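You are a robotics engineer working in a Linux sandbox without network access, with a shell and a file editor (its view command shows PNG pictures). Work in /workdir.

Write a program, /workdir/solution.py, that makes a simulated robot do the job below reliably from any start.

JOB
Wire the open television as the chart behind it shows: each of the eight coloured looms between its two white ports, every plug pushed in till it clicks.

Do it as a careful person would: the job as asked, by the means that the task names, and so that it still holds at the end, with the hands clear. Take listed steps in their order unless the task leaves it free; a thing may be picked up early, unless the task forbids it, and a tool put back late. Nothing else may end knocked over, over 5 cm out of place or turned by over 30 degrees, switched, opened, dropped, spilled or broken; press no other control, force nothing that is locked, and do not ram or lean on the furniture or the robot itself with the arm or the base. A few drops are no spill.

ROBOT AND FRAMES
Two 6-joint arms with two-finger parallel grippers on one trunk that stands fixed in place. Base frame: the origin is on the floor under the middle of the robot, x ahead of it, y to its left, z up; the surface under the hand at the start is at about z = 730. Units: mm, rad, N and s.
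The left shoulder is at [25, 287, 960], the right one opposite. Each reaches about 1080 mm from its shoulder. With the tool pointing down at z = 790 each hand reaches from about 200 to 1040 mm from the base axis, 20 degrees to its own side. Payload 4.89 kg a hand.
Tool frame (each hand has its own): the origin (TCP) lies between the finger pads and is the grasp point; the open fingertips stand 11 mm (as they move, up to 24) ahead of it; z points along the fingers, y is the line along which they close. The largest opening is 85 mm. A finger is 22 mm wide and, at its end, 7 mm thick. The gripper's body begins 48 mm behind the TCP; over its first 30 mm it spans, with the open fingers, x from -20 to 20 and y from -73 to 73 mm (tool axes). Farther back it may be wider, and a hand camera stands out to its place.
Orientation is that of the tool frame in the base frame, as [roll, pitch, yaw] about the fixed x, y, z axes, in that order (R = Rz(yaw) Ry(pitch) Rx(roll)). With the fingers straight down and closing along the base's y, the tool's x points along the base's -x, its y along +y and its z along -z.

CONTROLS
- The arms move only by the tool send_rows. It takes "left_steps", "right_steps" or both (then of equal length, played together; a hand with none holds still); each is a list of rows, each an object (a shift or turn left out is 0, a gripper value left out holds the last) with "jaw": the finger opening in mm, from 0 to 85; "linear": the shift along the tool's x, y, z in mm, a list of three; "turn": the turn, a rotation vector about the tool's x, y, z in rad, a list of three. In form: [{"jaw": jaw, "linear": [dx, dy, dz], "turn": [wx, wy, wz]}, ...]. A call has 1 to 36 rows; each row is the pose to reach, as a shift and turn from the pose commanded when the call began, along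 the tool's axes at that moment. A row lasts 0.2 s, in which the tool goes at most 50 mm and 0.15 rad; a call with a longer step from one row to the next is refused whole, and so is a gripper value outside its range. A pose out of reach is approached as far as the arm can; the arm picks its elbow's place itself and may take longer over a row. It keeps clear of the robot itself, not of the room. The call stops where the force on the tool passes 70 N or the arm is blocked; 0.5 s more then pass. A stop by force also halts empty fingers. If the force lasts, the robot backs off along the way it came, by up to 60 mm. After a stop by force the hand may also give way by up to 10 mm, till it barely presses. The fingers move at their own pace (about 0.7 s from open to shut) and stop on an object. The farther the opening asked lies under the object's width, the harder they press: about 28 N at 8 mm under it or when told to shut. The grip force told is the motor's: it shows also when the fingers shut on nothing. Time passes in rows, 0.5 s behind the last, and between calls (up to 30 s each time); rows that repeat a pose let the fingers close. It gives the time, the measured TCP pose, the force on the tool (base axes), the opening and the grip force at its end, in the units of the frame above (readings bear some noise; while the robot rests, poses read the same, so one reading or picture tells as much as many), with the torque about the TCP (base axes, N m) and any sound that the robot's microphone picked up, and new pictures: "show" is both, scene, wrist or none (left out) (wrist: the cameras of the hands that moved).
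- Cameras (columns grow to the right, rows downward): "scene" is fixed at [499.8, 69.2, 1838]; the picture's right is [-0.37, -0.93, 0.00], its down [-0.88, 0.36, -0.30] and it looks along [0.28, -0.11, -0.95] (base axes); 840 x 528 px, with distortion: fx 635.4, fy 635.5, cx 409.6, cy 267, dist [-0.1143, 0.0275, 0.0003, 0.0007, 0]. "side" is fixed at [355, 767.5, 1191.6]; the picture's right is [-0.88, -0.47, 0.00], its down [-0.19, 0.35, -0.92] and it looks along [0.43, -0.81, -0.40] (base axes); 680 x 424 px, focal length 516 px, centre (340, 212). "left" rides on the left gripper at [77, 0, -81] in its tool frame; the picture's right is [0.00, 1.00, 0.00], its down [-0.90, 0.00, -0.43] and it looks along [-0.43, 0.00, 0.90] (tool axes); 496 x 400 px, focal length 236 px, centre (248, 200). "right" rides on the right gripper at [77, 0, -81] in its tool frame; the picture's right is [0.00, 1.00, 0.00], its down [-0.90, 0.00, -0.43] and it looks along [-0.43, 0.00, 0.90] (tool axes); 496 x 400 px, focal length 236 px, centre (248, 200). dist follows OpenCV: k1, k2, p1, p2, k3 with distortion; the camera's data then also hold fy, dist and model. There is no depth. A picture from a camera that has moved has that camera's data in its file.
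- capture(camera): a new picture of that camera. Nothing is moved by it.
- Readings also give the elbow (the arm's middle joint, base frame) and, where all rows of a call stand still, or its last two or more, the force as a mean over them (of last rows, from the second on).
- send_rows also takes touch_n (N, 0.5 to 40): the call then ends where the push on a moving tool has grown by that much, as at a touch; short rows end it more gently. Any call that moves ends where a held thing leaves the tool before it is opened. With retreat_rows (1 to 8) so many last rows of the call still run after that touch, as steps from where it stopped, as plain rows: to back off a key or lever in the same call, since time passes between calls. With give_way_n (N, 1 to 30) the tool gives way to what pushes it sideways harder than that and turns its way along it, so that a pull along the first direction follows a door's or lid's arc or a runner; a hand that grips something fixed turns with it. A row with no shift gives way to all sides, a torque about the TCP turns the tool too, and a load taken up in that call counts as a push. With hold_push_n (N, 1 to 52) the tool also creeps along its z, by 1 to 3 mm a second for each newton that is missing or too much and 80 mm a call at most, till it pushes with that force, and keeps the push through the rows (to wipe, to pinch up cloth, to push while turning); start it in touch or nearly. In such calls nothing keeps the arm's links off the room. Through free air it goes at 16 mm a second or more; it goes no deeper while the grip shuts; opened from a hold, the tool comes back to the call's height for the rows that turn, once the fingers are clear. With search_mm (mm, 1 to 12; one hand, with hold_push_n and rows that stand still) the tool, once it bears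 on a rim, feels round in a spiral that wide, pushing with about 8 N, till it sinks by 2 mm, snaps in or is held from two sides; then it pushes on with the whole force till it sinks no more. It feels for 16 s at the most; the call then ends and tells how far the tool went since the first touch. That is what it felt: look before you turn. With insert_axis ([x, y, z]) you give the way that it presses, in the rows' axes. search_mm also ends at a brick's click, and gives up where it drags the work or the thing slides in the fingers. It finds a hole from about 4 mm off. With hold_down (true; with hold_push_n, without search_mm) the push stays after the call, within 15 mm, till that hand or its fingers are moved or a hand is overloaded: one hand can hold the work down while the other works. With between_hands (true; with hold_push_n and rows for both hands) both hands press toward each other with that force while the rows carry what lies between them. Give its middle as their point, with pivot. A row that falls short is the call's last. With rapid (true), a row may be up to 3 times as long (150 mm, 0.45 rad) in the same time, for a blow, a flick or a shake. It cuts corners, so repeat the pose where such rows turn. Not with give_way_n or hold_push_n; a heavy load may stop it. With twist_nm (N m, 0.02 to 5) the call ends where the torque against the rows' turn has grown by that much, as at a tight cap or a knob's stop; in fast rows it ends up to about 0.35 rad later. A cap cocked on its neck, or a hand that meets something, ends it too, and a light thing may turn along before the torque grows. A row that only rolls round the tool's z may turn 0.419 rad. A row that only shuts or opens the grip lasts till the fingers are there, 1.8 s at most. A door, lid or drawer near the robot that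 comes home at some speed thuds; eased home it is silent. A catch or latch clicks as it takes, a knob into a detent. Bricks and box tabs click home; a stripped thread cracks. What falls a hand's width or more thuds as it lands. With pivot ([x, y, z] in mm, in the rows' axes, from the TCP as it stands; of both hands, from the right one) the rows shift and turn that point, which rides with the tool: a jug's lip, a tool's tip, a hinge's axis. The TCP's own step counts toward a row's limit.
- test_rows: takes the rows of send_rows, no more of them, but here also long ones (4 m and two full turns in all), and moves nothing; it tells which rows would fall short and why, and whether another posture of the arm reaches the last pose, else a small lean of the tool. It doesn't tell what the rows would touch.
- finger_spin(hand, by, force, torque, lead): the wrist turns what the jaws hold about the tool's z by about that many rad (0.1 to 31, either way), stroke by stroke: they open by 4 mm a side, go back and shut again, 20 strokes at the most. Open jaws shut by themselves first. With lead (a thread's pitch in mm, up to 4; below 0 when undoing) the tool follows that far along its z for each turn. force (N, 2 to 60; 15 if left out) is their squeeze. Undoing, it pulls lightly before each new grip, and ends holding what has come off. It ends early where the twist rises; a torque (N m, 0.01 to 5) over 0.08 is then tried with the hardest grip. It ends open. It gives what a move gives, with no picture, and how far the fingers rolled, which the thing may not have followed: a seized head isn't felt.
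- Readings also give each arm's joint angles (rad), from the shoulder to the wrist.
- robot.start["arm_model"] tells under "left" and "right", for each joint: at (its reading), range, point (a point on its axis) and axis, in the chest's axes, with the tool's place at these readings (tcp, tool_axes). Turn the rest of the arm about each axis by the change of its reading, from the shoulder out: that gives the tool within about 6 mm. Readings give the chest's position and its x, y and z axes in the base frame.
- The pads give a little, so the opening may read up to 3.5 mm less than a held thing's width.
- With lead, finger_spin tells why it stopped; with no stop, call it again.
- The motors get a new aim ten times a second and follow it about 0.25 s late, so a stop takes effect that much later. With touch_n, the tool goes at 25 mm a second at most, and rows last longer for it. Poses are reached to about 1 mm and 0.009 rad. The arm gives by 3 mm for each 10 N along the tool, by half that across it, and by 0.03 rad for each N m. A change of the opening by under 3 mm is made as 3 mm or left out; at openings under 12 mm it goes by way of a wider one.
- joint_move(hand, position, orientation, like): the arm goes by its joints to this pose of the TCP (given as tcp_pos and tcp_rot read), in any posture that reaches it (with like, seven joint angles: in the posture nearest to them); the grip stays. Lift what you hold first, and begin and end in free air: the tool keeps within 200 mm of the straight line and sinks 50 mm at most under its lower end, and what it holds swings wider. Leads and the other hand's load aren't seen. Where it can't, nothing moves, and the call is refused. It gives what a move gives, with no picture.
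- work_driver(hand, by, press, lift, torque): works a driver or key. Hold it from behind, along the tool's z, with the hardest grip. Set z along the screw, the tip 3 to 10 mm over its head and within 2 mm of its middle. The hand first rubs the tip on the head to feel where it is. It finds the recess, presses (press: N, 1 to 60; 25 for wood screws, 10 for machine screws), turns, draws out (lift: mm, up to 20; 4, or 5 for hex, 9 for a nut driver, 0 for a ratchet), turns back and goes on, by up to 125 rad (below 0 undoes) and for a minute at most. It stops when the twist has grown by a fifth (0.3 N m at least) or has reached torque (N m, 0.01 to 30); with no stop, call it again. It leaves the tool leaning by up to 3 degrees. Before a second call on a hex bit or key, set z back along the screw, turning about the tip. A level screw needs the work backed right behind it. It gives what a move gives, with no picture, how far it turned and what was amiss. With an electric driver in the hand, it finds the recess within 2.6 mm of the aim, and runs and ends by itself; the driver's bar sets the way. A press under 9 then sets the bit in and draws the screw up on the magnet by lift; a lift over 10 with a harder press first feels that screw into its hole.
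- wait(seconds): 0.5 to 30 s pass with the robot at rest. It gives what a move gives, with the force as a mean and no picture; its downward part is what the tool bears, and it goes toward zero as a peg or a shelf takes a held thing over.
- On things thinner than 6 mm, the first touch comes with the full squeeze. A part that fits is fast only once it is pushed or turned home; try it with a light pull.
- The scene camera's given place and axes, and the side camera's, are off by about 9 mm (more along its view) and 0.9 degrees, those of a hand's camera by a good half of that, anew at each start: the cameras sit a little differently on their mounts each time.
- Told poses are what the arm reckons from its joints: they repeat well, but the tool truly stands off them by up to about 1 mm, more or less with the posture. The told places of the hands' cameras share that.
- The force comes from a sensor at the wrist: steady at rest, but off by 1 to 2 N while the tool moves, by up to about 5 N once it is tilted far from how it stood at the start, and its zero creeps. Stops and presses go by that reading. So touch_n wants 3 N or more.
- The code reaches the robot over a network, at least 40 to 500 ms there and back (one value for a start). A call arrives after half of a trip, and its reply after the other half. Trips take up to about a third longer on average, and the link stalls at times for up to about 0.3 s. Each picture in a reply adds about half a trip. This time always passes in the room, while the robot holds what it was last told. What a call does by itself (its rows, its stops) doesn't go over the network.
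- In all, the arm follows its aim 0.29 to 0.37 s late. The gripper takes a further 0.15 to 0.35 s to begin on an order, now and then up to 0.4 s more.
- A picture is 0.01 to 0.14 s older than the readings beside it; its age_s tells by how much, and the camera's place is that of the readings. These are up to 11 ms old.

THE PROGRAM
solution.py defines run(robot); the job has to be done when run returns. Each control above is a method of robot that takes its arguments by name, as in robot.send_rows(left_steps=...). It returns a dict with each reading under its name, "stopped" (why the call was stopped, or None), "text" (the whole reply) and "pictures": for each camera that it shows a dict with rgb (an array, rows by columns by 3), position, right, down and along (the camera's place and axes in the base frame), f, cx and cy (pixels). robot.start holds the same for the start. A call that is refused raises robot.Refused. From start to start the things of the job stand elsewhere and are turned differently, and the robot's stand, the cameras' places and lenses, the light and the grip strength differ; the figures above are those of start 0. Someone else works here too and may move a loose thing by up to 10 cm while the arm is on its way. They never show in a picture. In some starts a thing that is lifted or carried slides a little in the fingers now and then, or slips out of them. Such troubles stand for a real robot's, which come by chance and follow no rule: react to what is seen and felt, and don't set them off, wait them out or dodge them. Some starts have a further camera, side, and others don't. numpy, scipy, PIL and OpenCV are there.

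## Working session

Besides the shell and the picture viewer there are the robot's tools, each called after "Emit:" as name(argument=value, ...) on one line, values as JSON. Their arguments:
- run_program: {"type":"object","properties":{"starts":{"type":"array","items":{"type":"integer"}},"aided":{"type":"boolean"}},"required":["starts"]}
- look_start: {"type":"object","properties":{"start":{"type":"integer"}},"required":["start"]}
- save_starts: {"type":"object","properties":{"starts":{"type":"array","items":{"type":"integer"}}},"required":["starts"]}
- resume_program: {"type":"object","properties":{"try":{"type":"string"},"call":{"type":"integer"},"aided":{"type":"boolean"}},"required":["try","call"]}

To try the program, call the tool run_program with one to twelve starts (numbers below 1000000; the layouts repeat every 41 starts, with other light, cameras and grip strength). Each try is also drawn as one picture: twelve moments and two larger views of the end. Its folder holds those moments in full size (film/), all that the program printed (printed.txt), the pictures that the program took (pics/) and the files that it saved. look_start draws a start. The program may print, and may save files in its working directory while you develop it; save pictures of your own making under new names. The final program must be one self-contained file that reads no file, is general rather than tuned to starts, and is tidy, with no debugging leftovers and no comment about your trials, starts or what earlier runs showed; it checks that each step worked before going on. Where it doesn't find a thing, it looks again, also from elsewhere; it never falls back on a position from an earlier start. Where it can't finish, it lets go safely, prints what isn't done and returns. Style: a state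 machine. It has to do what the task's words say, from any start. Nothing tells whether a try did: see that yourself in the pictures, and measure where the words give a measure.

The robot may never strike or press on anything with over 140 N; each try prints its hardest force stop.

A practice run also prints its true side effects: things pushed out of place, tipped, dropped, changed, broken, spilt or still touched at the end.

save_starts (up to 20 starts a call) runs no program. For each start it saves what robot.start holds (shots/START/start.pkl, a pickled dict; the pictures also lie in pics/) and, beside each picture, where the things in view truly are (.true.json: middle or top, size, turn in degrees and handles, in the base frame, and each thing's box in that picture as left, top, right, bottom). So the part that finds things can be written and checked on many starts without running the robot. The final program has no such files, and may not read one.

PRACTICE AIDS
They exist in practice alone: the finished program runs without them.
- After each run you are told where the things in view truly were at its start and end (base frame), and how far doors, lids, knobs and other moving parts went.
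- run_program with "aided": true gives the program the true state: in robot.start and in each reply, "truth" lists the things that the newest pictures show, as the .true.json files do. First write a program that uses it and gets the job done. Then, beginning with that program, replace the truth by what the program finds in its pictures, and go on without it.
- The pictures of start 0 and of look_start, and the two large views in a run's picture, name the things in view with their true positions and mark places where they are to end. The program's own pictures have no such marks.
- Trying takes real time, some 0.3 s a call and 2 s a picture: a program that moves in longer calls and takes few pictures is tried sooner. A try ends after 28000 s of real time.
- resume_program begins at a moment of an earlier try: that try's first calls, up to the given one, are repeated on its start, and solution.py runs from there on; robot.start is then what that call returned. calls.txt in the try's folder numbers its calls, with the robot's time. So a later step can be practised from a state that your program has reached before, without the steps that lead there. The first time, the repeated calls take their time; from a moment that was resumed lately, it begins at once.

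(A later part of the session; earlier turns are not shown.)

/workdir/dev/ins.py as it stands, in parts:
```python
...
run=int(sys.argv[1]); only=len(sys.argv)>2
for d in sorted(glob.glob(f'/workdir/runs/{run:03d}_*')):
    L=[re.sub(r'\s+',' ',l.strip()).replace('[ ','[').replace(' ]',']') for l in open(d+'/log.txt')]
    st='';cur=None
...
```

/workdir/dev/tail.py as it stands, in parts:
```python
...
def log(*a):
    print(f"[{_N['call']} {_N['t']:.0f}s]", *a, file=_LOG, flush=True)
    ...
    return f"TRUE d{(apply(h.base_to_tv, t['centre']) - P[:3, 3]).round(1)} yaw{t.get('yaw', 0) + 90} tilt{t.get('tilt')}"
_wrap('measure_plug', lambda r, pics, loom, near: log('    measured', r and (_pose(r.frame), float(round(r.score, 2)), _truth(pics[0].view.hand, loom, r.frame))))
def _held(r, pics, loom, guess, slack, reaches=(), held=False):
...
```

View /workdir/v/vs.png

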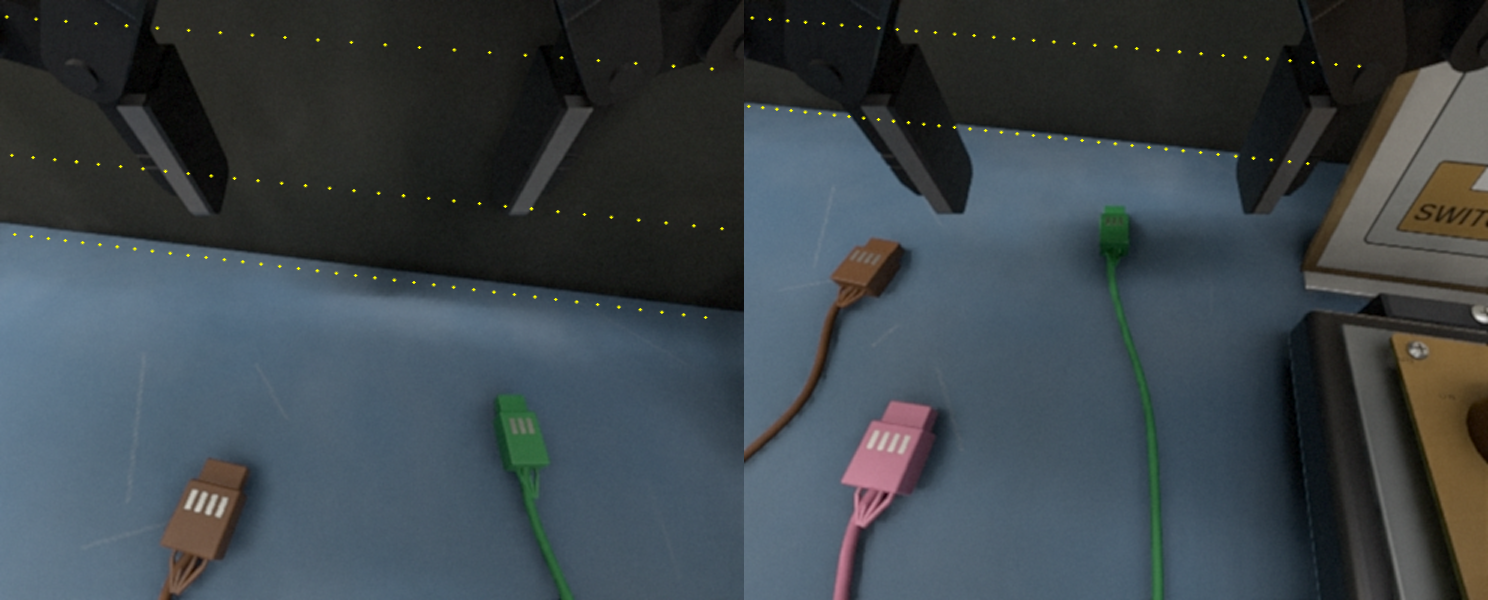

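```bash
cd /workdir; cat > dev/ev.py <<'E'
# ev.py run pattern [nlines] : for each '!!' event matching, show the plan and the last lines before it
import re,sys,glob
run=int(sys.argv[1]); pat=sys.argv[2]; n=int(sys.argv[3]) if len(sys.argv)>3 else 3
for d in sorted(glob.glob(f'/workdir/runs/{run:03d}_*')):
    if len(sys.argv)>4 and d.split('start')[1] not in sys.argv[4:]: continue
    L=[re.sub(r'\s+',' ',l.strip()).replace('[ ','[').replace(' ]',']').replace('the force on the tool changed by as much as was as','TOUCH') for l in open(d+'/log.txt')]
    for i,l in enumerate(L):
        if '!!' in l and re.search(pat,l):
            pl=[x for x in L[:i] if '] plan' in x][-1]; v=[x for x in L[:i] if '] view' in x][-1].split()[3]
            ms=[x for x in L[:i] if '] measured' in x][-1:]
            print('#',d.split('start')[1],l.split('!! ')[1],'v'+v,pl.split('] plan ')[1], 'M'+re.sub(r"[(')]|.*\]\[",'',ms[0].split('measured')[1].split("'TRUE")[0]) if ms and ' plug ' in pl else '')
            for x in [x for x in L[:i] if re.search(r'\] [lr] \d',x)][-n:] if n else []: print('    ',x.split('] ',1)[1][:130])
E
python dev/ev.py 13 'GRASP>' 3 | awk 'NR%4!=0'
```

```text
# 13 130:GRASP>SURVEY(purple) v41 purple l cord [-68.9 -123.5 762.][116.7 0. 0.] tool[117. -0. 0.] jaw13 b0.00 gc0.5 -> [-39. -142.] lay117 c6.2 
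     l 4 [-69.3 -123.2 786.1] [116.5 0.1 0.] F [-0.5 0.1 0.4] jaw 0.0
     l 4 [-69.1 -123.2 786.3] [116.5 0.1 0.] F [-0.4 0.2 2.6] jaw 12.0
# 14 74:GRASP>SURVEY(pink) v25 pink r plug [-19.4 -101.7 765.9][-111.8 0.7 0.] tool[68. 1. -0.] jaw24 b0.78 gc1.1 -> LIGHT lay-112 c1.1 M-111.8 0.7 -1.5], 1.75, 
     r 2 touch4 [-16.5 -93.6 792.] [68.6 1. 0.2] F [-1.1 0.8 0.1] jaw 24.0 TOUCH
     r 4 [-16.6 -93.6 792.] [68.5 1. 0.1] F [-0.8 0.1 1.] jaw 24.0
# 14 85:GRASP>SURVEY(pink) v28 pink r plug [-19.1 -101.5 765.][-111.8 0.3 0.] tool[68. 10. 0.] jaw24 b0.62 gc2.6 -> LIGHT lay-112 c2.6 M-111.8 0.3 -0.4], 1.68, 
     r 2 touch4 [-16.4 -95.5 793.4] [68. 10.1 -0.] F [-0.7 0.3 1.] jaw 24.0 TOUCH
     r 4 [-16.4 -95.5 793.4] [68. 10.1 -0.] F [-0.6 -0. 1.2] jaw 24.0
# 14 96:GRASP>SURVEY(pink) v31 pink r plug [-19. -101.6 765.5][-111.6 -2. 0.] tool[68. -12. 0.] jaw24 b0.49 gc4.1 -> LIGHT lay-112 c4.1 M-111.6 -2. 1.2], 1.81, 
     r 2 touch4 [-14. -89.2 794.7] [68.3 -11.7 0.1] F [-2.2 1.2 1.6] jaw 24.0 TOUCH
     r 4 [-14. -89.2 794.7] [68.3 -11.7 0.1] F [-1.2 0.3 0.6] jaw 24.0
# 14 107:GRASP>SURVEY(pink) v34 pink r plug [-19.2 -101.6 765.2][-111.9 0.2 0.] tool[70. 19. -6.] jaw30 b0.43 gc5.1 -> LIGHT lay-112 c5.1 M-111.9 0.2 1.], 1.77, 
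     r 2 touch4 [-20.2 -97.5 791.1] [70.2 19.2 -6.2] F [-0.7 -0.5 0.2] jaw 30.0 TOUCH
     r 4 [-20. -97.5 791.3] [70.2 19.2 -6.2] F [-0.4 -0.2 0.3] jaw 30.0
# 23 73:GRASP>SURVEY(pink) v25 pink r plug [-11.1 -97.8 764.6][-91.2 -1.4 0.] tool[-91. 1. 6.] jaw24 b0.54 gc2.1 -> POWER lay-91 c2.1 M-91.2 -1.4 1.3], 1.74, 
     r 2 touch4 [-13.9 -87.9 794.1] [-91.1 1.4 5.8] F [-0.4 0.6 0.2] jaw 24.5 TOUCH
     r 4 [-13.9 -87.9 794.4] [-91. 1.4 5.8] F [-0.7 0.7 -0.4] jaw 24.5
# 23 182:GRASP>SURVEY(green) v50 green r plug [58.4 -54.4 765.2][17.4 0.2 0.] tool[17. -0. -6.] jaw26 b0.62 gc1.3 -> MAIN lay17 c1.3 M17.4 0.2 -2.], 1.74, 
     r 2 touch4 [49.1 -54. 795.1] [17.4 -0.2 -5.6] F [-1.2 -0.2 0.7] jaw 26.0 TOUCH
     r 4 [49.2 -54.3 795.1] [17.4 -0.2 -5.5] F [-0.5 -0.2 0.] jaw 26.0
# 23 193:GRASP>SURVEY(green) v53 green r plug [58.9 -54.5 765.1][18. -0.3 0.] tool[18. -9. 0.] jaw26 b0.62 gc2.7 -> MAIN lay18 c2.7 M18. -0.3 -1.4], 1.81, 
     r 2 touch4 [52.6 -56.1 798.2] [17.8 -9.3 -0.1] F [-0.6 -0.2 1.8] jaw 25.2 TOUCH
     r 4 [52.6 -56.1 798.2] [17.8 -9.3 0.] F [0.3 -0.3 1.] jaw 25.2
# 23 204:GRASP>SURVEY(green) v56 green r plug [59.5 -54.6 763.8][18.2 -0.3 -0.] tool[18. 0. -6.] jaw26 b0.47 gc5.9 -> MAIN lay18 c5.9 M18.2 -0.3 -0.5], 1.69, 
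     r 2 touch4 [50.3 -54.2 795.] [18.2 0.5 -5.5] F [-0.4 0. 0.5] jaw 26.0 TOUCH
     r 4 [50.2 -54.2 795.] [18.2 0.5 -5.5] F [-0.2 -0.3 0.5] jaw 26.0
# 23 643:GRASP>SURVEY(blue) v168 blue r plug [-131.6 -247.2 734.4][-178.9 1.5 0.] tool[1. 1. 20.] jaw29 b0.00 gc14.4 -> MAIN lay-66 c14.6 M-178.9 1.5 -1.1], 1.63, 
     r 2 touch4 [-123.3 -258.1 761.4] [1.5 1.4 20.2] F [-1. -1.1 0.5] jaw 28.7 TOUCH
     r 4 [-123.3 -258.1 761.5] [1.5 1.4 20.2] F [-1.2 -1.2 0.5] jaw 28.7
# 23 657:GRASP>SURVEY(blue) v172 blue r plug [-131.6 -247.2 734.3][-178.7 1.4 0.] tool[-2. 11. 20.] jaw29 b0.00 gc15.8 -> MAIN lay-66 c16.0 M-178.7 1.4 -0.5], 1.64, 
     r 4 [-126.1 -258.4 763.4] [-2.1 10.4 20.6] F [-2.2 -0.7 5.9] jaw 0.0
     r 4 [-126.1 -258.4 763.6] [-2.1 10.5 20.6] F [-1.3 -0.1 1.] jaw 12.1
# 29 426:GRASP>SURVEY(red) v112 red r plug [-1.6 -57.3 765.8][-151.8 0.7 -0.] tool[-152. -1. -0.] jaw29 b0.78 gc1.4 -> MAIN lay-152 c1.4 M-151.8 0.7 0.8], 1.85, 
     r 2 touch4 [6. -53.6 796.4] [-152. -0.6 0.6] F [-1.3 0.5 1.5] jaw 29.5 TOUCH
     r 4 [6.2 -53.5 796.4] [-152. -0.6 0.5] F [-0.7 0.3 0.3] jaw 29.5
# 29 437:GRASP>SURVEY(red) v115 red r plug [-1.6 -57.1 765.6][-151.9 0.9 0.] tool[28. 1. 0.] jaw29 b0.78 gc2.5 -> MAIN lay-152 c2.5 M-151.9 0.9 0.2], 1.85, 
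     r 2 touch4 [5.1 -53.3 796.5] [28.2 0.9 -0.2] F [-1.3 0.6 1.9] jaw 28.3 TOUCH
     r 4 [5.1 -53.4 796.6] [28.2 1. -0.1] F [-1.3 0.4 1.2] jaw 28.3
# 29 448:GRASP>SURVEY(red) v118 red r plug [-1.4 -57.4 765.5][-151.7 0.5 0.] tool[-152. 9. 0.] jaw29 b0.57 gc4.0 -> MAIN lay-152 c4.0 M-151.7 0.5 0.4], 1.82, 
     r 2 touch4 [8.9 -51.1 796.3] [-152. 9.1 0.4] F [-1. 0.8 1.3] jaw 28.3 TOUCH
     r 4 [9. -51.3 796.6] [-151.8 9.3 -0.3] F [-0.7 0.1 1.3] jaw 28.8
# 29 459:GRASP>SURVEY(red) v121 red r plug [-1.8 -57.1 766.][-151.6 -1. 0.] tool[28. -11. -0.] jaw29 b0.57 gc5.1 -> MAIN lay-152 c5.1 M-151.6 -1. 0.1], 1.86, 
     r 2 touch4 [9.9 -51.4 796.6] [28.7 -10.8 -0.] F [-1.1 0.1 0.4] jaw 29.5 TOUCH
     r 4 [10. -51.4 796.6] [28.7 -10.8 0.] F [-0.6 0. 0.4] jaw 29.5
# 5 165:GRASP>SURVEY(purple) v47 purple r plug [5.3 -251. 735.5][-8.5 1. 0.] tool[-8. -11. 0.] jaw20 b0.37 gc1.8 -> MAIN lay-80 c3.2 M-8.5 1. 1.], 1.75, 
     r 2 touch4 [0.1 -251.4 764.9] [-8.4 -10.3 0.2] F [1.5 -3.5 -1.8] jaw 19.2 TOUCH
     r 4 [0.2 -251.3 765.2] [-8.4 -10.3 0.1] F [1.1 -3.1 -1.6] jaw 19.2
# 5 178:GRASP>SURVEY(purple) v51 purple r plug [6. -251.4 734.8][-8.3 -1.3 0.] tool[-8. 1. 0.] jaw20 b0.31 gc4.1 -> MAIN lay-80 c5.5 M-8.3 -1.3 -7.4], 1.8, 
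     r 2 touch4 [-2.9 -251.3 764.7] [-8.4 1.5 -0.1] F [-0.6 -1.8 -0.1] jaw 19.2 TOUCH
     r 4 [-2.9 -251.3 765.] [-8.4 1.5 -0.1] F [-0.4 -1.7 0.2] jaw 19.2
# 6 77:GRASP>SURVEY(green) v26 green l plug [-72.3 104.6 766.5][78.4 4.1 0.] tool[78. -4. 0.] jaw20 b0.78 gc1.0 -> [-37. 105.] lay78 c6.1 M78.4 4.1 -0.6], 1.8, 
     l 2 touch4 [-73.7 97.6 794.] [78.3 -4. -0.1] F [0. 0.1 1.1] jaw 19.5 TOUCH
     l 4 [-73.7 97.6 794.] [78.3 -4. -0.1] F [0.2 0.3 0.4] jaw 19.5
# 6 88:GRASP>SURVEY(green) v29 green l plug [-72. 104.4 765.2][78.5 -0.2 -0.] tool[-102. 10. 0.] jaw20 b0.62 gc2.3 -> SPK L lay78 c3.7 M78.5 -0.2 0.6], 1.74, 
     l 2 touch4 [-72.5 97.8 791.8] [-101.3 9.5 -0.1] F [-0.5 0.4 0.1] jaw 20.1 TOUCH
     l 4 [-72.5 97.8 791.7] [-101.3 9.5 -0.1] F [-0.8 0.6 0.2] jaw 20.1
```

```bash
cd /workdir/dev; wc -l parts/p?.py tail.py; cat parts/p0.py parts/p1.py parts/p2.py
```

```text
  102 parts/p0.py
  107 parts/p1.py
  248 parts/p2.py
  260 parts/p3.py
  105 parts/p4.py
  246 parts/p5.py
  125 parts/p6.py
  230 parts/p7.py
  258 parts/p8.py
  408 parts/p9.py
   92 tail.py
 2181 total
"""Wire the open television: eight coloured looms, sixteen plugs.

The hand cameras are calibrated against the television itself.  From then on
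a state machine surveys the looms, plans one plug at a time, picks it up,
carries it to its port and pushes it in till it clicks.

Lengths are in mm, angles in rad, forces in N.  A frame is a 4 x 4 matrix.
Unless a name says otherwise, places are given in the television's frame: its
origin is on the floor under the set's middle, x points at the chart, y left.
"""
import itertools
from collections import Counter
from dataclasses import dataclass, field
from enum import Enum, auto
from functools import lru_cache, partial

import cv2
import numpy as np
from numpy.linalg import inv, norm
from scipy import ndimage, sparse
from scipy.optimize import least_squares
from scipy.sparse.csgraph import dijkstra
from scipy.spatial.distance import cdist
from scipy.spatial.transform import Rotation

# ---------------------------------------------------------------- geometry

UP = np.array([0.0, 0.0, 1.0])
FINGERS_DOWN = np.diag([-1.0, 1.0, -1.0])


def frame(position=(0, 0, 0), yaw=0.0, pitch=0.0, roll=0.0):
    result = np.eye(4)
    result[:3, :3] = Rotation.from_euler("ZYX", [yaw, pitch, roll]).as_matrix()
    result[:3, 3] = position
    return result


def nudge(step):
    """The frame for a shift and a rotation vector, six numbers in all."""
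    result = frame(step[:3])
    result[:3, :3] = Rotation.from_rotvec(step[3:]).as_matrix()
    return result


def difference(start, end):
    """The nudge, along the axes of one frame, that leads to another."""
    step = inv(start) @ end
    return np.r_[step[:3, 3], Rotation.from_matrix(step[:3, :3]).as_rotvec()]


def apply(transform, points):
    return np.asarray(points) @ transform[:3, :3].T + transform[:3, 3]


def shifted(transform, shift):
    result = transform.copy()
    result[:3, 3] += shift
    return result


def heading(angle):
    return np.array([np.cos(angle), np.sin(angle), 0.0])


def yaw_of(transform):
    return np.arctan2(transform[1, 0], transform[0, 0])


def pitch_of(transform):
    return -np.arcsin(np.clip(transform[2, 0], -1, 1))


def roll_of(transform):
    """The roll of a thing that is the same upside down."""
    return wrap(2 * np.arctan2(transform[2, 1], transform[2, 2])) / 2


def bearing_of(vector):
    return np.arctan2(vector[1], vector[0])


def distance(one, other):
    """How far two frames lie apart, seen from above."""
    return norm(one[:2, 3] - other[:2, 3])


def wrap(angle):
    return (angle + np.pi) % (2 * np.pi) - np.pi


def tool_frame(position, yaw=0.0, lean=0.0, roll=0.0):
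    """Fingers down.  The camera looks toward yaw; a lean points them there."""
    result = frame(position, yaw, -lean, roll)
    result[:3, :3] = result[:3, :3] @ FINGERS_DOWN
    return result


def box_corners(xs, ys, zs):
    return np.array(list(itertools.product(xs, ys, zs)), float)


# ------------------------------------------------------- the things at hand

BENCH, PAN, BOARD, PORT_AXIS, PORT_TOP = 730.0, 760.0, 768.0, 773.6, 779.0
PORT_DEPTH = 10.3

# A plug's frame: origin in its middle, x toward its nose, z across its faces.
PLUG_REAR, PLUG_SHOULDER, PLUG_NOSE = -12.5, 5.5, 12.5
PLUG_HALF, NOSE_HALF = 5.0, 2.8
CORD = 4.0

LEFTWARD, RIGHTWARD, AWAY, TOWARD = np.pi / 2, -np.pi / 2, 0.0, np.pi


@dataclass(frozen=True)
class Port:
    """The middle of a port's mouth and the way in which its plug goes in."""
    name: str
    x: float
    y: float
    inward: float

    def seat(self, short_by=0.0):
        """The frame of a plug that is home, or that far short of it."""
        back = (PLUG_SHOULDER + short_by) * heading(self.inward)
        return frame(np.array([self.x, self.y, PORT_AXIS]) - back, self.inward)


@dataclass(frozen=True)
class Loom:
    """The span lies between the middles of the two plugs."""
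    name: str
    colour: tuple
    width: float
    pins: int
    span: float
    ports: tuple


# The wiring that the chart shows, in the order in which it is best done.
LOOMS = (
    Loom("green", (45, 114, 62), 12.5, 3, 265,
         (Port("SPK L", -97, 96, TOWARD), Port("MAIN", 9, -104.3, AWAY))),
    Loom("purple", (85, 53, 110), 12.5, 3, 170,
         (Port("KEYS", -97, -176.1, TOWARD), Port("MAIN", 9, -194.1, AWAY))),
    Loom("brown", (111, 74, 52), 17, 4, 168,
         (Port("SWITCH", -97, 187.1, TOWARD), Port("POWER", 9, 150, AWAY))),
    Loom("yellow", (148, 122, 20), 12.5, 3, 170,
         (Port("SPK R", -97, -96.3, TOWARD), Port("MAIN", 9, -149.1, AWAY))),
    Loom("pink", (210, 122, 157), 17, 4, 188,
         (Port("LIGHT", -97, 40.2, TOWARD), Port("POWER", 25, 85, LEFTWARD))),
    Loom("red", (168, 52, 48), 22, 5, 188,
         (Port("POWER", 107, 85, LEFTWARD), Port("MAIN", 107, -75, RIGHTWARD))),
    Loom("orange", (172, 94, 34), 17, 4, 188,
         (Port("POWER", 65, 85, LEFTWARD), Port("MAIN", 69, -75, RIGHTWARD))),
    Loom("blue", (42, 66, 135), 22, 5, 188,
         (Port("PANEL", -97, -37.2, TOWARD), Port("MAIN", 31, -75, RIGHTWARD))),
)

# Rectangles as x from, x to, y from, y to.
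CASE, PAN_AREA = (-139, 139, -226, 226), (-132, 132, -219, 219)
BOARDS = {
    "POWER": (9, 127, 85, 212), "MAIN": (9, 127, -212, -75),
    "SWITCH": (-127, -97, 162, 212), "SPK L": (-127, -97, 81, 153),
    "LIGHT": (-127, -97, 7.8, 72), "PANEL": (-127, -97, -70, -4.2),
    "SPK R": (-127, -97, -153, -81), "KEYS": (-127, -97, -211.8, -162.2),
}
# Brackets, the chart's foot and the parts on the boards, with their heights.
FITTINGS = (
    ((-155, -139, 138, 202), 756), ((-155, -139, -202, -138), 756),
    ((139, 170, -222, 222), 756),
    ((32, 124, 110, 208), 800), ((62, 104, -182, -140), 786),
    ((76, 127, -212, -185), 782), ((-127, -97, 108, 153), 784),
    ((-127, -97, -153, -108), 784),
)
CHART_FOOT, CHART_SLOPE, CHART_HALF, CHART_TOP = 160.0, 0.28, 222.0, 1040.0
BENCH_AREA = (-190, 258, -575, 575)
BACK_WALL, RIGHT_WALL = 258.0, -585.0


def within(rectangle, x, y, margin=0.0):
    x0, x1, y0, y1 = rectangle
    return ((x > x0 - margin) & (x < x1 + margin)
            & (y > y0 - margin) & (y < y1 + margin))


def solids():
    """The boxes that stand on the bench or the pan, each as a rectangle and
    the heights of its foot and its top."""
    for rectangle in BOARDS.values():
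        yield rectangle, BOARD - 2, BOARD
    for rectangle, top in FITTINGS:
        yield rectangle, BOARD if top > PAN else BENCH, top
    for loom in LOOMS:
        half = loom.width / 2 + 1.3
        for port in loom.ports:
            corners = apply(frame((port.x, port.y, 0), port.inward),
                            [(0, -half, 0), (PORT_DEPTH, half, 0)])
            yield np.sort(corners, axis=0).T[:2].ravel(), BOARD, PORT_TOP


SOLIDS = tuple(solids())


def floor_height(x, y):
    return np.where(within(CASE, x, y), PAN, BENCH)


# ------------------------------------------------------------------- hands

JAW_OPEN = 85.0
WRIST_TURN_LIMIT = 2.98


def fingertip(jaw):
    """How far the fingertips stand ahead of the TCP."""
    return float(np.interp(jaw, [22, 30, 40, 50, 60, 85],
                           [24, 23.5, 22.4, 20.8, 18.7, 11]))


def finger_pieces(jaw):
    """Both fingers as convex sets of corners in the tool's frame."""
    inner, tip = jaw / 2, fingertip(jaw)
    sections = ((tip, 11, inner, inner + 7),
                (tip - 19, 11, inner, inner + 8.5),
                (tip - 37, 12, inner, inner + 14),
                (tip - 46, 16, inner, inner + 29),
                (-62, 20, inner * 0.6, max(inner + 29, 62)))
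    for side in (-1, 1):
        rings = [box_corners((-half, half), (side * near, side * far), (z,))
                 for z, half, near, far in sections]
        for lower, upper in zip(rings, rings[1:]):
            yield np.vstack([lower, upper])


def sample(image, pixels, blend=cv2.INTER_LINEAR):
    """An image's values at a grid of pixels; zero outside it."""
    return cv2.remap(image, np.float32(pixels), None, blend)


@dataclass
class View:
    """A picture from a hand's camera."""
    hand: "Hand"
    rgb: np.ndarray
    lens: tuple
    tool_in_base: np.ndarray
    jaw: float
    correction: np.ndarray = field(default_factory=lambda: np.eye(4))

    def __post_init__(self):
        """Mask what the fingers leave in sight."""
        self.clear = np.zeros(self.rgb.shape[:2], np.uint8)
        self.clear[2:-2, 2:-2] = 255
        for piece in finger_pieces(self.jaw):
            self.paint(self.clear, apply(inv(self.hand.mount), piece), 0)

    @property
    def tool(self):
        return self.hand.base_to_tv @ self.tool_in_base @ self.correction

    @property
    def camera(self):
        return self.tool @ self.hand.mount

    def pixels(self, points_in_camera):
        """Column and row, with the first pixel's middle at 0, 0."""
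        f, cx, cy = self.lens
        depth = np.maximum(points_in_camera[..., 2:], 1.0)
        return f * points_in_camera[..., :2] / depth + (cx - 0.5, cy - 0.5)

    def project(self, points):
        return self.pixels(apply(inv(self.camera), points))

    def locate(self, column, row, height):
        """The points at this height that these pixels show."""
        f, cx, cy = self.lens
        camera = self.camera
        rays = np.stack(np.broadcast_arrays(column + 0.5 - cx, row + 0.5 - cy, f),
                        axis=-1) @ camera[:3, :3].T
        lengths = (height - camera[2, 3]) / np.minimum(rays[..., 2], -1.0)
        return camera[:3, 3] + rays * lengths[..., None]

    def scale(self, points):
        """Pixels to the millimetre."""
        depth = apply(inv(self.camera), points)[..., 2]
        return self.lens[0] / np.maximum(depth, 1.0)

    def paint(self, image, corners, value):
        """Fill the outline of a convex body given in the camera's frame."""
        ahead = corners[:, 2] > 5
        cuts = [a + (b - a) * (5 - a[2]) / (b[2] - a[2])
                for a in corners[ahead] for b in corners[~ahead]]
        if ahead.any():
            outline = self.pixels(np.vstack([corners[ahead], *cuts]))
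            cv2.fillConvexPoly(image, cv2.convexHull(np.int32(outline * 8)),
                               value, shift=3)

    def cover(self, corners):
        """Mark what a convex body hides as out of sight."""
        self.paint(self.clear, apply(inv(self.camera), corners), 0)

    def read(self, image, points, blend=cv2.INTER_LINEAR):
        """What an image of this view holds where the points appear."""
        spots = self.project(points)
        if spots.ndim == 3:
            return sample(image, spots, blend)
        return sample(image, spots[None], blend)[0]

    def shows(self, points):
        return self.read(self.clear, points) > 250


class Hand:
    """One arm with its gripper and camera."""

    def __init__(self, robot, side):
        self.robot, self.side = robot, side
        self.sign = 1 if side == "left" else -1
        self.base_to_tv = np.eye(4)
        self.gain = np.ones(3, np.float32)
        self.heard = ""
        self.note(robot.start)
        self.rest_force = self.force
        picture = robot.start["pictures"][side]
        camera = frame(picture["position"])
        axes = [picture[name] for name in ("right", "down", "along")]
        camera[:3, :3] = Rotation.from_matrix(np.transpose(axes)).as_matrix()
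        self.mount = self.told_mount = inv(self.tool_in_base) @ camera
        self.measure_links(robot.start)

    def measure_links(self, start):
        model = start["arm_model"][self.side]
        points, across = np.array(model["point"]), np.array(model["axis"][1])
        flat = points - np.outer(points @ across, across)
        self.shoulder = points[0] + start["chest position"]
        self.arm_length = norm(flat[3] - flat[1]) + norm(flat[4] - flat[3])
        self.wrist_offset = abs((points[6] - points[0]) @ across)
        to_tcp = np.array(model["tcp"]) - points[5]
        self.wrist_length = abs(to_tcp @ model["axis"][5])
        self.hand_length = abs(to_tcp @ model["axis"][6])

    def note(self, reply):
        roll, pitch, yaw = reply[self.side + "_tcp_rot"]
        self.tool_in_base = frame(reply[self.side + "_tcp_pos"], yaw, pitch, roll)
        self.jaw = reply[self.side + "_gripper_width"]
        self.force = self.base_to_tv[:3, :3] @ reply[self.side + "_contact_force"]
        self.stopped = reply["stopped"]
        self.heard += str(reply.get("heard", ""))

    @property
    def tool(self):
        return self.base_to_tv @ self.tool_in_base

    @property
    def load(self):
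        return self.force - self.rest_force

    def posture(self, tool):
        """For a tool frame: the reach to spare, the bearing of the arm's
        plane, the turn of the last joint and the middles of the wrist's
        three housings."""
        shoulder = apply(self.base_to_tv, self.shoulder)
        wrist = tool[:3, 3] - self.hand_length * tool[:3, 2] - shoulder
        sine = min(1.0, self.wrist_offset / np.hypot(wrist[0], wrist[1]))
        bearing = np.arctan2(wrist[1], wrist[0]) + self.sign * np.arcsin(sine)
        across = heading(bearing + np.pi / 2)
        link = np.cross(tool[:3, 2], across)
        link /= norm(link)
        inner = wrist - self.wrist_length * link
        forearm_end = inner + self.sign * self.wrist_offset * across
        turn = np.arctan2(link @ -tool[:3, 1], link @ -tool[:3, 0])
        return (self.arm_length - norm(forearm_end), bearing, turn,
                shoulder + [wrist, inner, forearm_end])

    def reaches(self, tool, spare=4.0):
        slack, _, turn, _ = self.posture(tool)
        return slack >= spare and abs(turn) < WRIST_TURN_LIMIT

    def within_reach(self, tool):
        """The tool frame, drawn toward the shoulder as far as need be."""
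        for _ in range(3):
            slack, bearing, _, _ = self.posture(tool)
            if slack < 2:
                tool = shifted(tool, (slack - 2) * heading(bearing))
        return tool

    def stretched(self, tool):
        """The tool frame, tilted toward the shoulder as far as need be."""
        axis = heading(self.posture(tool)[1] - np.pi / 2)
        for tilt in np.arange(0, 0.61, 0.1):
            tilted = tool.copy()
            tilted[:3, :3] = Rotation.from_rotvec(tilt * axis).as_matrix() @ tool[:3, :3]
            if self.posture(tilted)[0] > 10:
                break
        return tilted

    def coordinates(self, tool):
        """Position, yaw, lean and roll; the yaw counts the wrist's turns."""
        _, bearing, turn, _ = self.posture(tool)
        upright = Rotation.from_matrix(tool[:3, :3] @ FINGERS_DOWN)
        yaw, pitch, roll = upright.as_euler("ZYX")
        yaw = bearing + turn + wrap(yaw - bearing - turn)
        return np.r_[tool[:3, 3], yaw, -pitch, roll]

    def path(self, waypoints, step=42.0):
        """The tool frames of the rows that lead through the waypoints."""
        stations = [self.coordinates(tool) for tool in waypoints]
        for start, end in zip(stations, stations[1:]):
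            change = end - start
            count = max(norm(change[:3]) / step, norm(change[3:]) / 0.135, 1)
            for share in np.linspace(0, 1, int(np.ceil(count)) + 1)[1:]:
                now = start + share * change
                yield self.within_reach(tool_frame(now[:3], *now[3:]))

    def move(self, *waypoints, step=42.0, jaw=None, hold=0, **options):
        """Go through the waypoints; False if the robot stopped on the way."""
        pending = list(self.path([self.tool, *waypoints], step))
        pending += [pending[-1]] * hold
        while pending:
            rows = []
            while pending and len(rows) < 36:
                change = difference(self.tool, pending[0])
                if rows and norm(change[3:]) > 2.9:
                    break
                pending.pop(0)
                rows.append({"linear": change[:3].tolist(),
                             "turn": change[3:].tolist()})
            if jaw is not None:
                rows[0]["jaw"] = float(jaw)
            if not self.send(rows, **options):
                return False
        return True

    def send(self, rows, **options):
        self.note(self.robot.send_rows(**{self.side + "_steps": rows}, **options))
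        return not self.stopped

    def shift(self, vector, **options):
        """Shift the commanded pose, which differs from the measured one while
        the arm is under load."""
        linear = self.tool[:3, :3].T @ vector
        shares = np.linspace(0, 1, int(norm(vector) / 4) + 2)[1:]
        return self.send([{"linear": (share * linear).tolist()} for share in shares],
                         **options)

    def set_jaw(self, jaw):
        self.send([{"jaw": float(jaw)}] * 4)

    def look(self):
        picture = self.robot.capture(camera=self.side)["pictures"][self.side]
        return View(self, np.float32(picture["rgb"]),
                    (picture["f"], picture["cx"], picture["cy"]),
                    self.tool_in_base, self.jaw)
```

```bash
cd /workdir/dev; cat parts/p9.py
```

```text
# ----------------------------------------------------------------- looking

def aimed(hand, orientation, target, angles, length):
    """The tool frame whose camera sees a target from this far, at these
    angles forward and sideways from the fingers; and the line of sight."""
    sight = orientation[:3, :3] @ (-np.tan(angles[0]), np.tan(angles[1]), 1)
    sight /= norm(sight)
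    eye = (orientation @ hand.mount)[:3, 3]
    return shifted(orientation, target - length * sight - eye), sight


def close_viewpoints(grip, obstacles):
    """Two tool frames near a grip that see its piece from different angles."""
    hand, target = grip.hand, grip.piece[:3, 3]
    upright = tool_frame(target + 80 * UP, hand.coordinates(grip.tool)[3])
    options = []
    for (cost, orientation), angles in itertools.product(
            ((0, grip.tool), (0.3, upright), (0.4, hand.stretched(upright))),
            ((0.02, 0), (0.12, 0.4), (0.12, -0.4), (0.25, 0), (0.45, 0), (0.62, 0))):
        for length in (145, 165, 190, 220):
            tool, sight = aimed(hand, orientation, target, angles, length)
            if (sight[2] < -0.65 and tool[2, 3] > target[2] + 45 and hand.reaches(tool)
                    and obstacles.gap(hand, tool, JAW_OPEN) > 5):
                options.append((cost + abs(angles[1]) + length / 100, sight, tool))
                break

    def drawback(pair):
        (cost, sight, _), (other_cost, other_sight, _) = pair
        return cost + other_cost + 5 * max(0.0, 0.6 - norm(sight - other_sight))

    pair = min(itertools.combinations(options, 2), key=drawback, default=())
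    return [tool for _, _, tool in pair]


# Where to look from, for each area: x, y, z and the way the camera looks.
LOOKOUTS = {
    "pan": ((0, 0, 890, AWAY),),
    "left": ((20, 410, 880, RIGHTWARD), (20, 290, 880, RIGHTWARD)),
    "right": ((20, -400, 880, LEFTWARD), (20, -290, 880, LEFTWARD)),
    "pan, closer": ((-10, 130, 870, AWAY), (-10, -130, 870, AWAY), (-30, 0, 870, TOWARD)),
    "edges": ((-110, 330, 890, AWAY), (70, 330, 890, AWAY), (-110, 0, 890, AWAY),
              (-110, -330, 890, AWAY), (70, -330, 890, AWAY)),
}
PORT_LOOKOUTS = ((-35, -150, 850, AWAY), (-35, -50, 850, AWAY), (70, 5, 850, AWAY),
                 (-35, 50, 850, AWAY), (-35, 150, 850, AWAY))
# For the left hand, mirrored for the right: x, y, z, yaw and lean.
CALIBRATION_POSES = ((-20, 90, 960, -0.26, 0.17), (-60, 120, 890, -1.4, 0),
                     (-30, 150, 860, -2.44, 0), (-50, 110, 870, 1.05, 0),
                     (-10, 130, 860, 0, 0.35))
# In the base frame.
SEARCH_SPOTS = ((660, 20, 1030), (600, -100, 1080), (660, 200, 1060), (560, 60, 1120))
SEARCH_AREA = (400, 1200, -750, 550)
PARKING = (400, 340, 1060)


# ------------------------------------------------------- the state machine

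class State(Enum):
    FIND_SET = auto()
    CALIBRATE = auto()
    SURVEY = auto()
    PLAN = auto()
    INSPECT = auto()
    GRASP = auto()
    CARRY = auto()
    ALIGN = auto()
    INSERT = auto()
    PUT_DOWN = auto()
    TURN_OVER = auto()
    RELEASE = auto()
    VERIFY = auto()
    FINISH = auto()


MOST_ATTEMPTS = 20
PUSHES = (20, 24, 32)
CRUISE = 850.0


class Wiring:
    """Each state is the method of its name and returns the next state."""

    def __init__(self, robot):
        self.hands = [Hand(robot, "left"), Hand(robot, "right")]
        self.hand = self.hands[0]
        self.layout = Layout()
        self.stale = ["right", "pan", "left"]
        self.plan_made = None
        self.failures = []
        self.attempts, self.shifts = Counter(), Counter()
        self.searches = self.checks = self.pushes = 0

    def step(self, state):
        return getattr(self, state.name.lower())()

    # Moving an empty hand

    def park(self, hand):
        spot = tool_frame(np.multiply(PARKING, (1, hand.sign, 1)))
        self.steer(hand, hand.base_to_tv @ spot, JAW_OPEN)

    def travel(self, hand, goal, jaw=JAW_OPEN):
        """Only one hand is over the bench at a time."""
        if hand is not self.hand:
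            self.park(self.hand)
        self.hand = hand
        return self.steer(hand, goal, jaw)

    def steer(self, hand, goal, jaw):
        """Take the shortest of three ways that is clear."""
        def raised(tool):
            return shifted(tool, max(0.0, CRUISE - tool[2, 3]) * UP)

        def in_the_open(tool):
            x, y, z, yaw = hand.coordinates(tool)[:4]
            return tool_frame((min(x, -20), max(y, -360), max(z, CRUISE + 30)), yaw)

        here, obstacles = hand.tool, Obstacles(self.layout)
        widest = max(jaw, hand.jaw)
        gap = min(6.0, *(obstacles.gap(hand, tool, widest) - 1 for tool in (here, goal)))
        for way in ([], [raised(here), raised(goal)],
                    [raised(here), in_the_open(here), in_the_open(goal), raised(goal)]):
            if obstacles.passes(hand, [here, *way, goal], widest, gap):
                break
        return hand.move(*way, goal, jaw=jaw, hold=1)

    def look_from(self, x, y, z, yaw):
        """A picture by the hand that is best placed to take it."""
        tool = tool_frame((x, y, z), yaw)
        hand = min(self.hands, key=lambda hand: (
            not hand.reaches(tool), hand.sign * y < -200, hand is not self.hand))
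        self.travel(hand, hand.stretched(tool))
        return hand.look()

    # Getting ready

    def find_set(self):
        left, right = self.hands
        right.move(tool_frame(np.multiply(PARKING, (1, -1, 1))), jaw=JAW_OPEN)
        for spot in SEARCH_SPOTS:
            left.move(tool_frame(spot), jaw=JAW_OPEN, hold=1)
            place, share = find_boards(left.look(), SEARCH_AREA,
                                       np.radians(np.arange(-20, 21, 2)))
            if share > 0.35:
                for hand in self.hands:
                    hand.base_to_tv = inv(place)
                return State.CALIBRATE
        print("The television was not found.")
        return State.FINISH

    def calibrate(self):
        sightings = []
        for hand in self.hands:
            views = []
            for x, y, z, yaw, lean in CALIBRATION_POSES:
                self.travel(hand, tool_frame((x, hand.sign * y, z), hand.sign * yaw, lean))
                views.append(hand.look())
                sightings.append(register_widely(views[-1])[0])
                calibrate(self.hands, sightings)
            balance_white(hand, views)
        for _ in range(2):
            sightings = [register(seen.view, [3] * 3 + [0.01] * 3, (3, 2, 1.5, 1.5))
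                         for seen in sightings]
            miss = calibrate(self.hands, sightings)
        if miss < 0.5:
            return State.SURVEY
        self.searches += 1
        if self.searches < 3:
            return State.CALIBRATE
        print("The cameras could not be calibrated.")
        return State.FINISH

    # Choosing

    def survey(self):
        for area in dict.fromkeys(self.stale):
            for lookout in LOOKOUTS[area]:
                self.layout.update(Colours(self.look_from(*lookout)))
        self.stale = []
        return State.PLAN

    def ranking(self):
        """The unwired looms: one that is begun first, then in their best
        order, but each after those that lie on it."""
        layout, order = self.layout, []

        def enter(loom, waiting):
            if loom not in order and loom not in waiting:
                for upper in [] if layout.seats(loom) else layout.covers(loom):
                    enter(upper, waiting + [loom])
                order.append(loom)

        for loom in sorted(filter(layout.open_ports, LOOMS), key=lambda loom: not layout.seats(loom)):
            enter(loom, [])
        return [loom for loom in order if self.attempts[loom] < MOST_ATTEMPTS]

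    def plan_for(self, loom, hands, near=None):
        return Planner(self.layout, loom, self.failures).best(hands, near, self.shifts[loom])

    def plan(self):
        self.layout.trace_cords()
        looms = self.ranking()
        if not looms:
            return State.VERIFY
        for loom in looms:
            if not self.layout.loose(loom) and self.searches < 2:
                break
            self.plan_made = self.plan_for(loom, self.hands)
            if self.plan_made:
                self.attempts[loom] += 1
                return State.INSPECT
        self.searches += 1
        self.stale = ["pan, closer"] if self.searches == 1 else list(LOOKOUTS)
        return State.SURVEY if self.searches < 4 else State.VERIFY

    def inspect(self):
        """Look at the chosen piece from close by, and plan its grip anew."""
        grip = self.plan_made.grip
        pictures = []
        for tool in close_viewpoints(grip, Obstacles(self.layout)):
            self.travel(grip.hand, tool)
            pictures.append(Colours(grip.hand.look()))
        for colours in sorted(pictures, key=lambda colours: colours.view.camera[2, 2]):
            self.layout.update(colours)
        plug = grip.plug and pictures and measure_plug(pictures, grip.loom, grip.piece)
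        if plug:
            self.layout.add(plug)
        self.layout.trace_cords()
        if pictures and (plug or not grip.plug):
            self.plan_made = self.plan_for(grip.loom, [grip.hand], grip.piece)
            if self.plan_made and self.plan_made.grip.plug in (plug, None):
                return State.GRASP
        return self.setback(grip)

    def setback(self, grip):
        self.failures.append(grip)
        self.stale.append(area_of(grip.piece))
        return State.SURVEY

    # Handling

    def grasp(self):
        grip = self.plan_made.grip
        hand, up = grip.hand, along_pads(grip.tool)
        self.travel(hand, shifted(grip.tool, 40 * up), grip.jaw)
        hand.move(shifted(grip.tool, 10 * up), hold=1, touch_n=6)
        hand.move(grip.tool, touch_n=4, hold=1)
        if hand.tool[2, 3] < grip.tool[2, 3] + 2:
            hand.set_jaw(0)
            grip.held = inv(hand.tool) @ grip.piece
            self.stale, self.pushes = ["pan", area_of(grip.piece)], 0
            if grip.plug:
                grip.held = centred(grip.held)
                if abs(hand.jaw - 2 * PLUG_HALF) < 1.6:
                    return State.TURN_OVER
            if self.holds(grip):
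                if grip.plug:
                    self.measure_held(hand.look(), grip)
                return State.CARRY if self.plan_made.legs else State.INSERT
        self.let_go(grip)
        return self.setback(grip)

    @staticmethod
    def holds(grip):
        jaw = grip.hand.jaw
        return -0.9 < jaw - grip.width < 2 if grip.plug else 0.8 < jaw < 7

    @staticmethod
    def measure_held(view, grip):
        """Find where the plug sits in the fingers.  One picture tells little
        about depth, so small changes along the line of sight are ignored."""
        colours, expected = Colours(view), view.tool @ grip.held
        firm, firm_met = fit_plug([colours], grip.loom, expected,
                                  [0.5, 0.4, 0.4, 0.01, 0.015, 0.015], (2, 1.5, 1.5), True)
        slid, slid_met = fit_plug([colours], grip.loom, expected,
                                  [3, 0.4, 3, 0.05, 0.15, 0.015], (6, 4, 3, 2, 1.5, 1.5), True)
        plug = slid if slid_met > firm_met + 0.12 else firm
        sight = (expected - view.camera)[:3, 3]
        sight /= norm(sight)
        depth = np.clip((plug - expected)[:3, 3] @ sight, -3, 3)
        grip.held = inv(view.tool) @ shifted(plug, -depth * sight)

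    def carry(self):
        plan = self.plan_made
        grip, hand = plan.grip, plan.grip.hand
        self.layout.forget(grip.loom)
        for leg in plan.legs:
            options = {} if leg.hanging else {"touch_n": 9}
            arrived = hand.move(*plan.tools(leg), step=32, hold=2, **options)
            if not self.holds(grip):
                self.stale = ["pan", "left", "right"]
                return State.RELEASE
            if not arrived:
                return State.PUT_DOWN
        return State.ALIGN if plan.port else State.RELEASE

    def align(self):
        """See the plug and its port in one picture, and bring them in line."""
        grip, port = self.plan_made.grip, self.plan_made.port
        hand = grip.hand
        view = hand.look()
        self.measure_held(view, grip)
        view.cover(plug_corners(grip.loom, view.tool @ grip.held, 1))
        for loom in LOOMS:
            for seat in self.layout.seats(loom):
                view.cover(plug_corners(loom, shifted(seat, -7 * seat[:3, 0]), 1))
        register(view, [0.7] * 3 + [0.003] * 3, (2, 1.5, 1.5), 230)
        grip.held = view.correction @ grip.held
        if Obstacles(self.layout).cost(hand, grip.carrying(port.seat(1)), grip.width) == np.inf:
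            return State.PUT_DOWN
        if not hand.move(grip.carrying(port.seat(HOVER_SHORT - 1)), hold=1, touch_n=6):
            return State.PUT_DOWN
        hand.move(grip.carrying(port.seat(8.5)), hold=1)
        return State.INSERT

    def insert(self):
        """Feel for the mouth and push, harder each time, till it clicks."""
        grip, port = self.plan_made.grip, self.plan_made.port
        hand, inward = grip.hand, heading(port.inward)
        clicks = hand.heard.count("snap")
        if self.holds(grip):
            hand.send([{}] * 3, hold_push_n=PUSHES[self.pushes], search_mm=4,
                      insert_axis=(inward @ hand.tool[:3, :3]).tolist())
        if hand.heard.count("snap") > clicks:
            self.layout.forget(grip.loom)
            self.layout.seated.add(port)
            self.searches = 0
            return State.RELEASE
        self.pushes += 1
        hand.move(grip.carrying(port.seat(HOVER_SHORT)), step=6)
        hand.move(grip.carrying(hover(port)), hold=1)
        if self.holds(grip) and self.pushes < len(PUSHES):
            return State.ALIGN
        return State.PUT_DOWN

    def put_down(self):
        """Lay what is held on a free spot nearby, to take it up afresh."""
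        self.failures.append(self.plan_made.grip)
        if self.plan_made.grip.hand.jaw > 0.8:
            self.lower((0,))
        return State.RELEASE

    def turn_over(self):
        """A plug that is held by its faces is let go nearly flat."""
        way = -np.copysign(0.95, roll_of(self.plan_made.grip.plug.frame))
        self.failures.append(self.plan_made.grip)
        self.lower((way, -way, 0))
        return State.RELEASE

    def lower(self, rolls):
        """Bring what is held to the floor, with the first roll that has room."""
        grip = self.plan_made.grip
        hand, planner = grip.hand, Planner(self.layout, grip.loom, self.failures)
        self.layout.forget(grip.loom)
        jaw, start = hand.jaw + RELEASE_PLAY, hand.tool @ grip.held
        places = planner.resting_places(grip, start, (0, 25, 50, 80))[:40]
        for roll, (_, goal) in itertools.product(rolls, places):
            tool = over_floor(grip.carrying(goal @ frame(roll=roll)), (jaw,),
                              floor_height(*goal[:2, 3]) + TIP_GAP)
            way = [shifted(end, (max(start[2, 3] + 10, goal[2, 3] + 25) - piece[2, 3]) * UP)
                   for end, piece in ((hand.tool, start), (tool, goal))]
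            if hand.reaches(tool) and planner.obstacles.passes(hand, [*way, tool], jaw):
                hand.move(*way, tool, touch_n=8)
                return

    def release(self):
        plan = self.plan_made
        self.let_go(plan.grip)
        self.shifts[plan.grip.loom] += plan.port is None
        return State.VERIFY if "pop" in plan.grip.hand.heard else State.SURVEY

    @staticmethod
    def let_go(grip):
        hand = grip.hand
        hand.set_jaw(max(hand.jaw, CORD) + RELEASE_PLAY if hand.jaw < grip.jaw - 3 else hand.jaw)
        hand.move(shifted(hand.tool, 45 * along_pads(hand.tool)), step=25)

    # Ending

    def verify(self):
        """See that every plug which has clicked still sits in its port."""
        pictures = [Colours(self.look_from(*lookout)) for lookout in PORT_LOOKOUTS]
        for hand in self.hands:
            hand.heard = ""
        loosened = [port for loom in LOOMS for port in loom.ports
                    if port in self.layout.seated and stands_out(pictures, loom, port) > 1.3]
        self.layout.seated -= set(loosened)
        self.checks += bool(loosened)
        self.stale.append("pan")
        work_left = self.ranking() and self.searches < 4 and self.checks < 8
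        return State.SURVEY if work_left else State.FINISH

    def finish(self):
        self.park(self.hand)
        for loom in LOOMS:
            for port in self.layout.open_ports(loom):
                print(f"Not done: the {loom.name} loom is not plugged into {port.name}.")


def area_of(piece):
    x, y, _ = piece[:3, 3]
    return "pan" if within(CASE, x, y) else "left" if y > 0 else "right"


def run(robot):
    wiring, state = Wiring(robot), State.FIND_SET
    while state:
        state = wiring.step(state)
```

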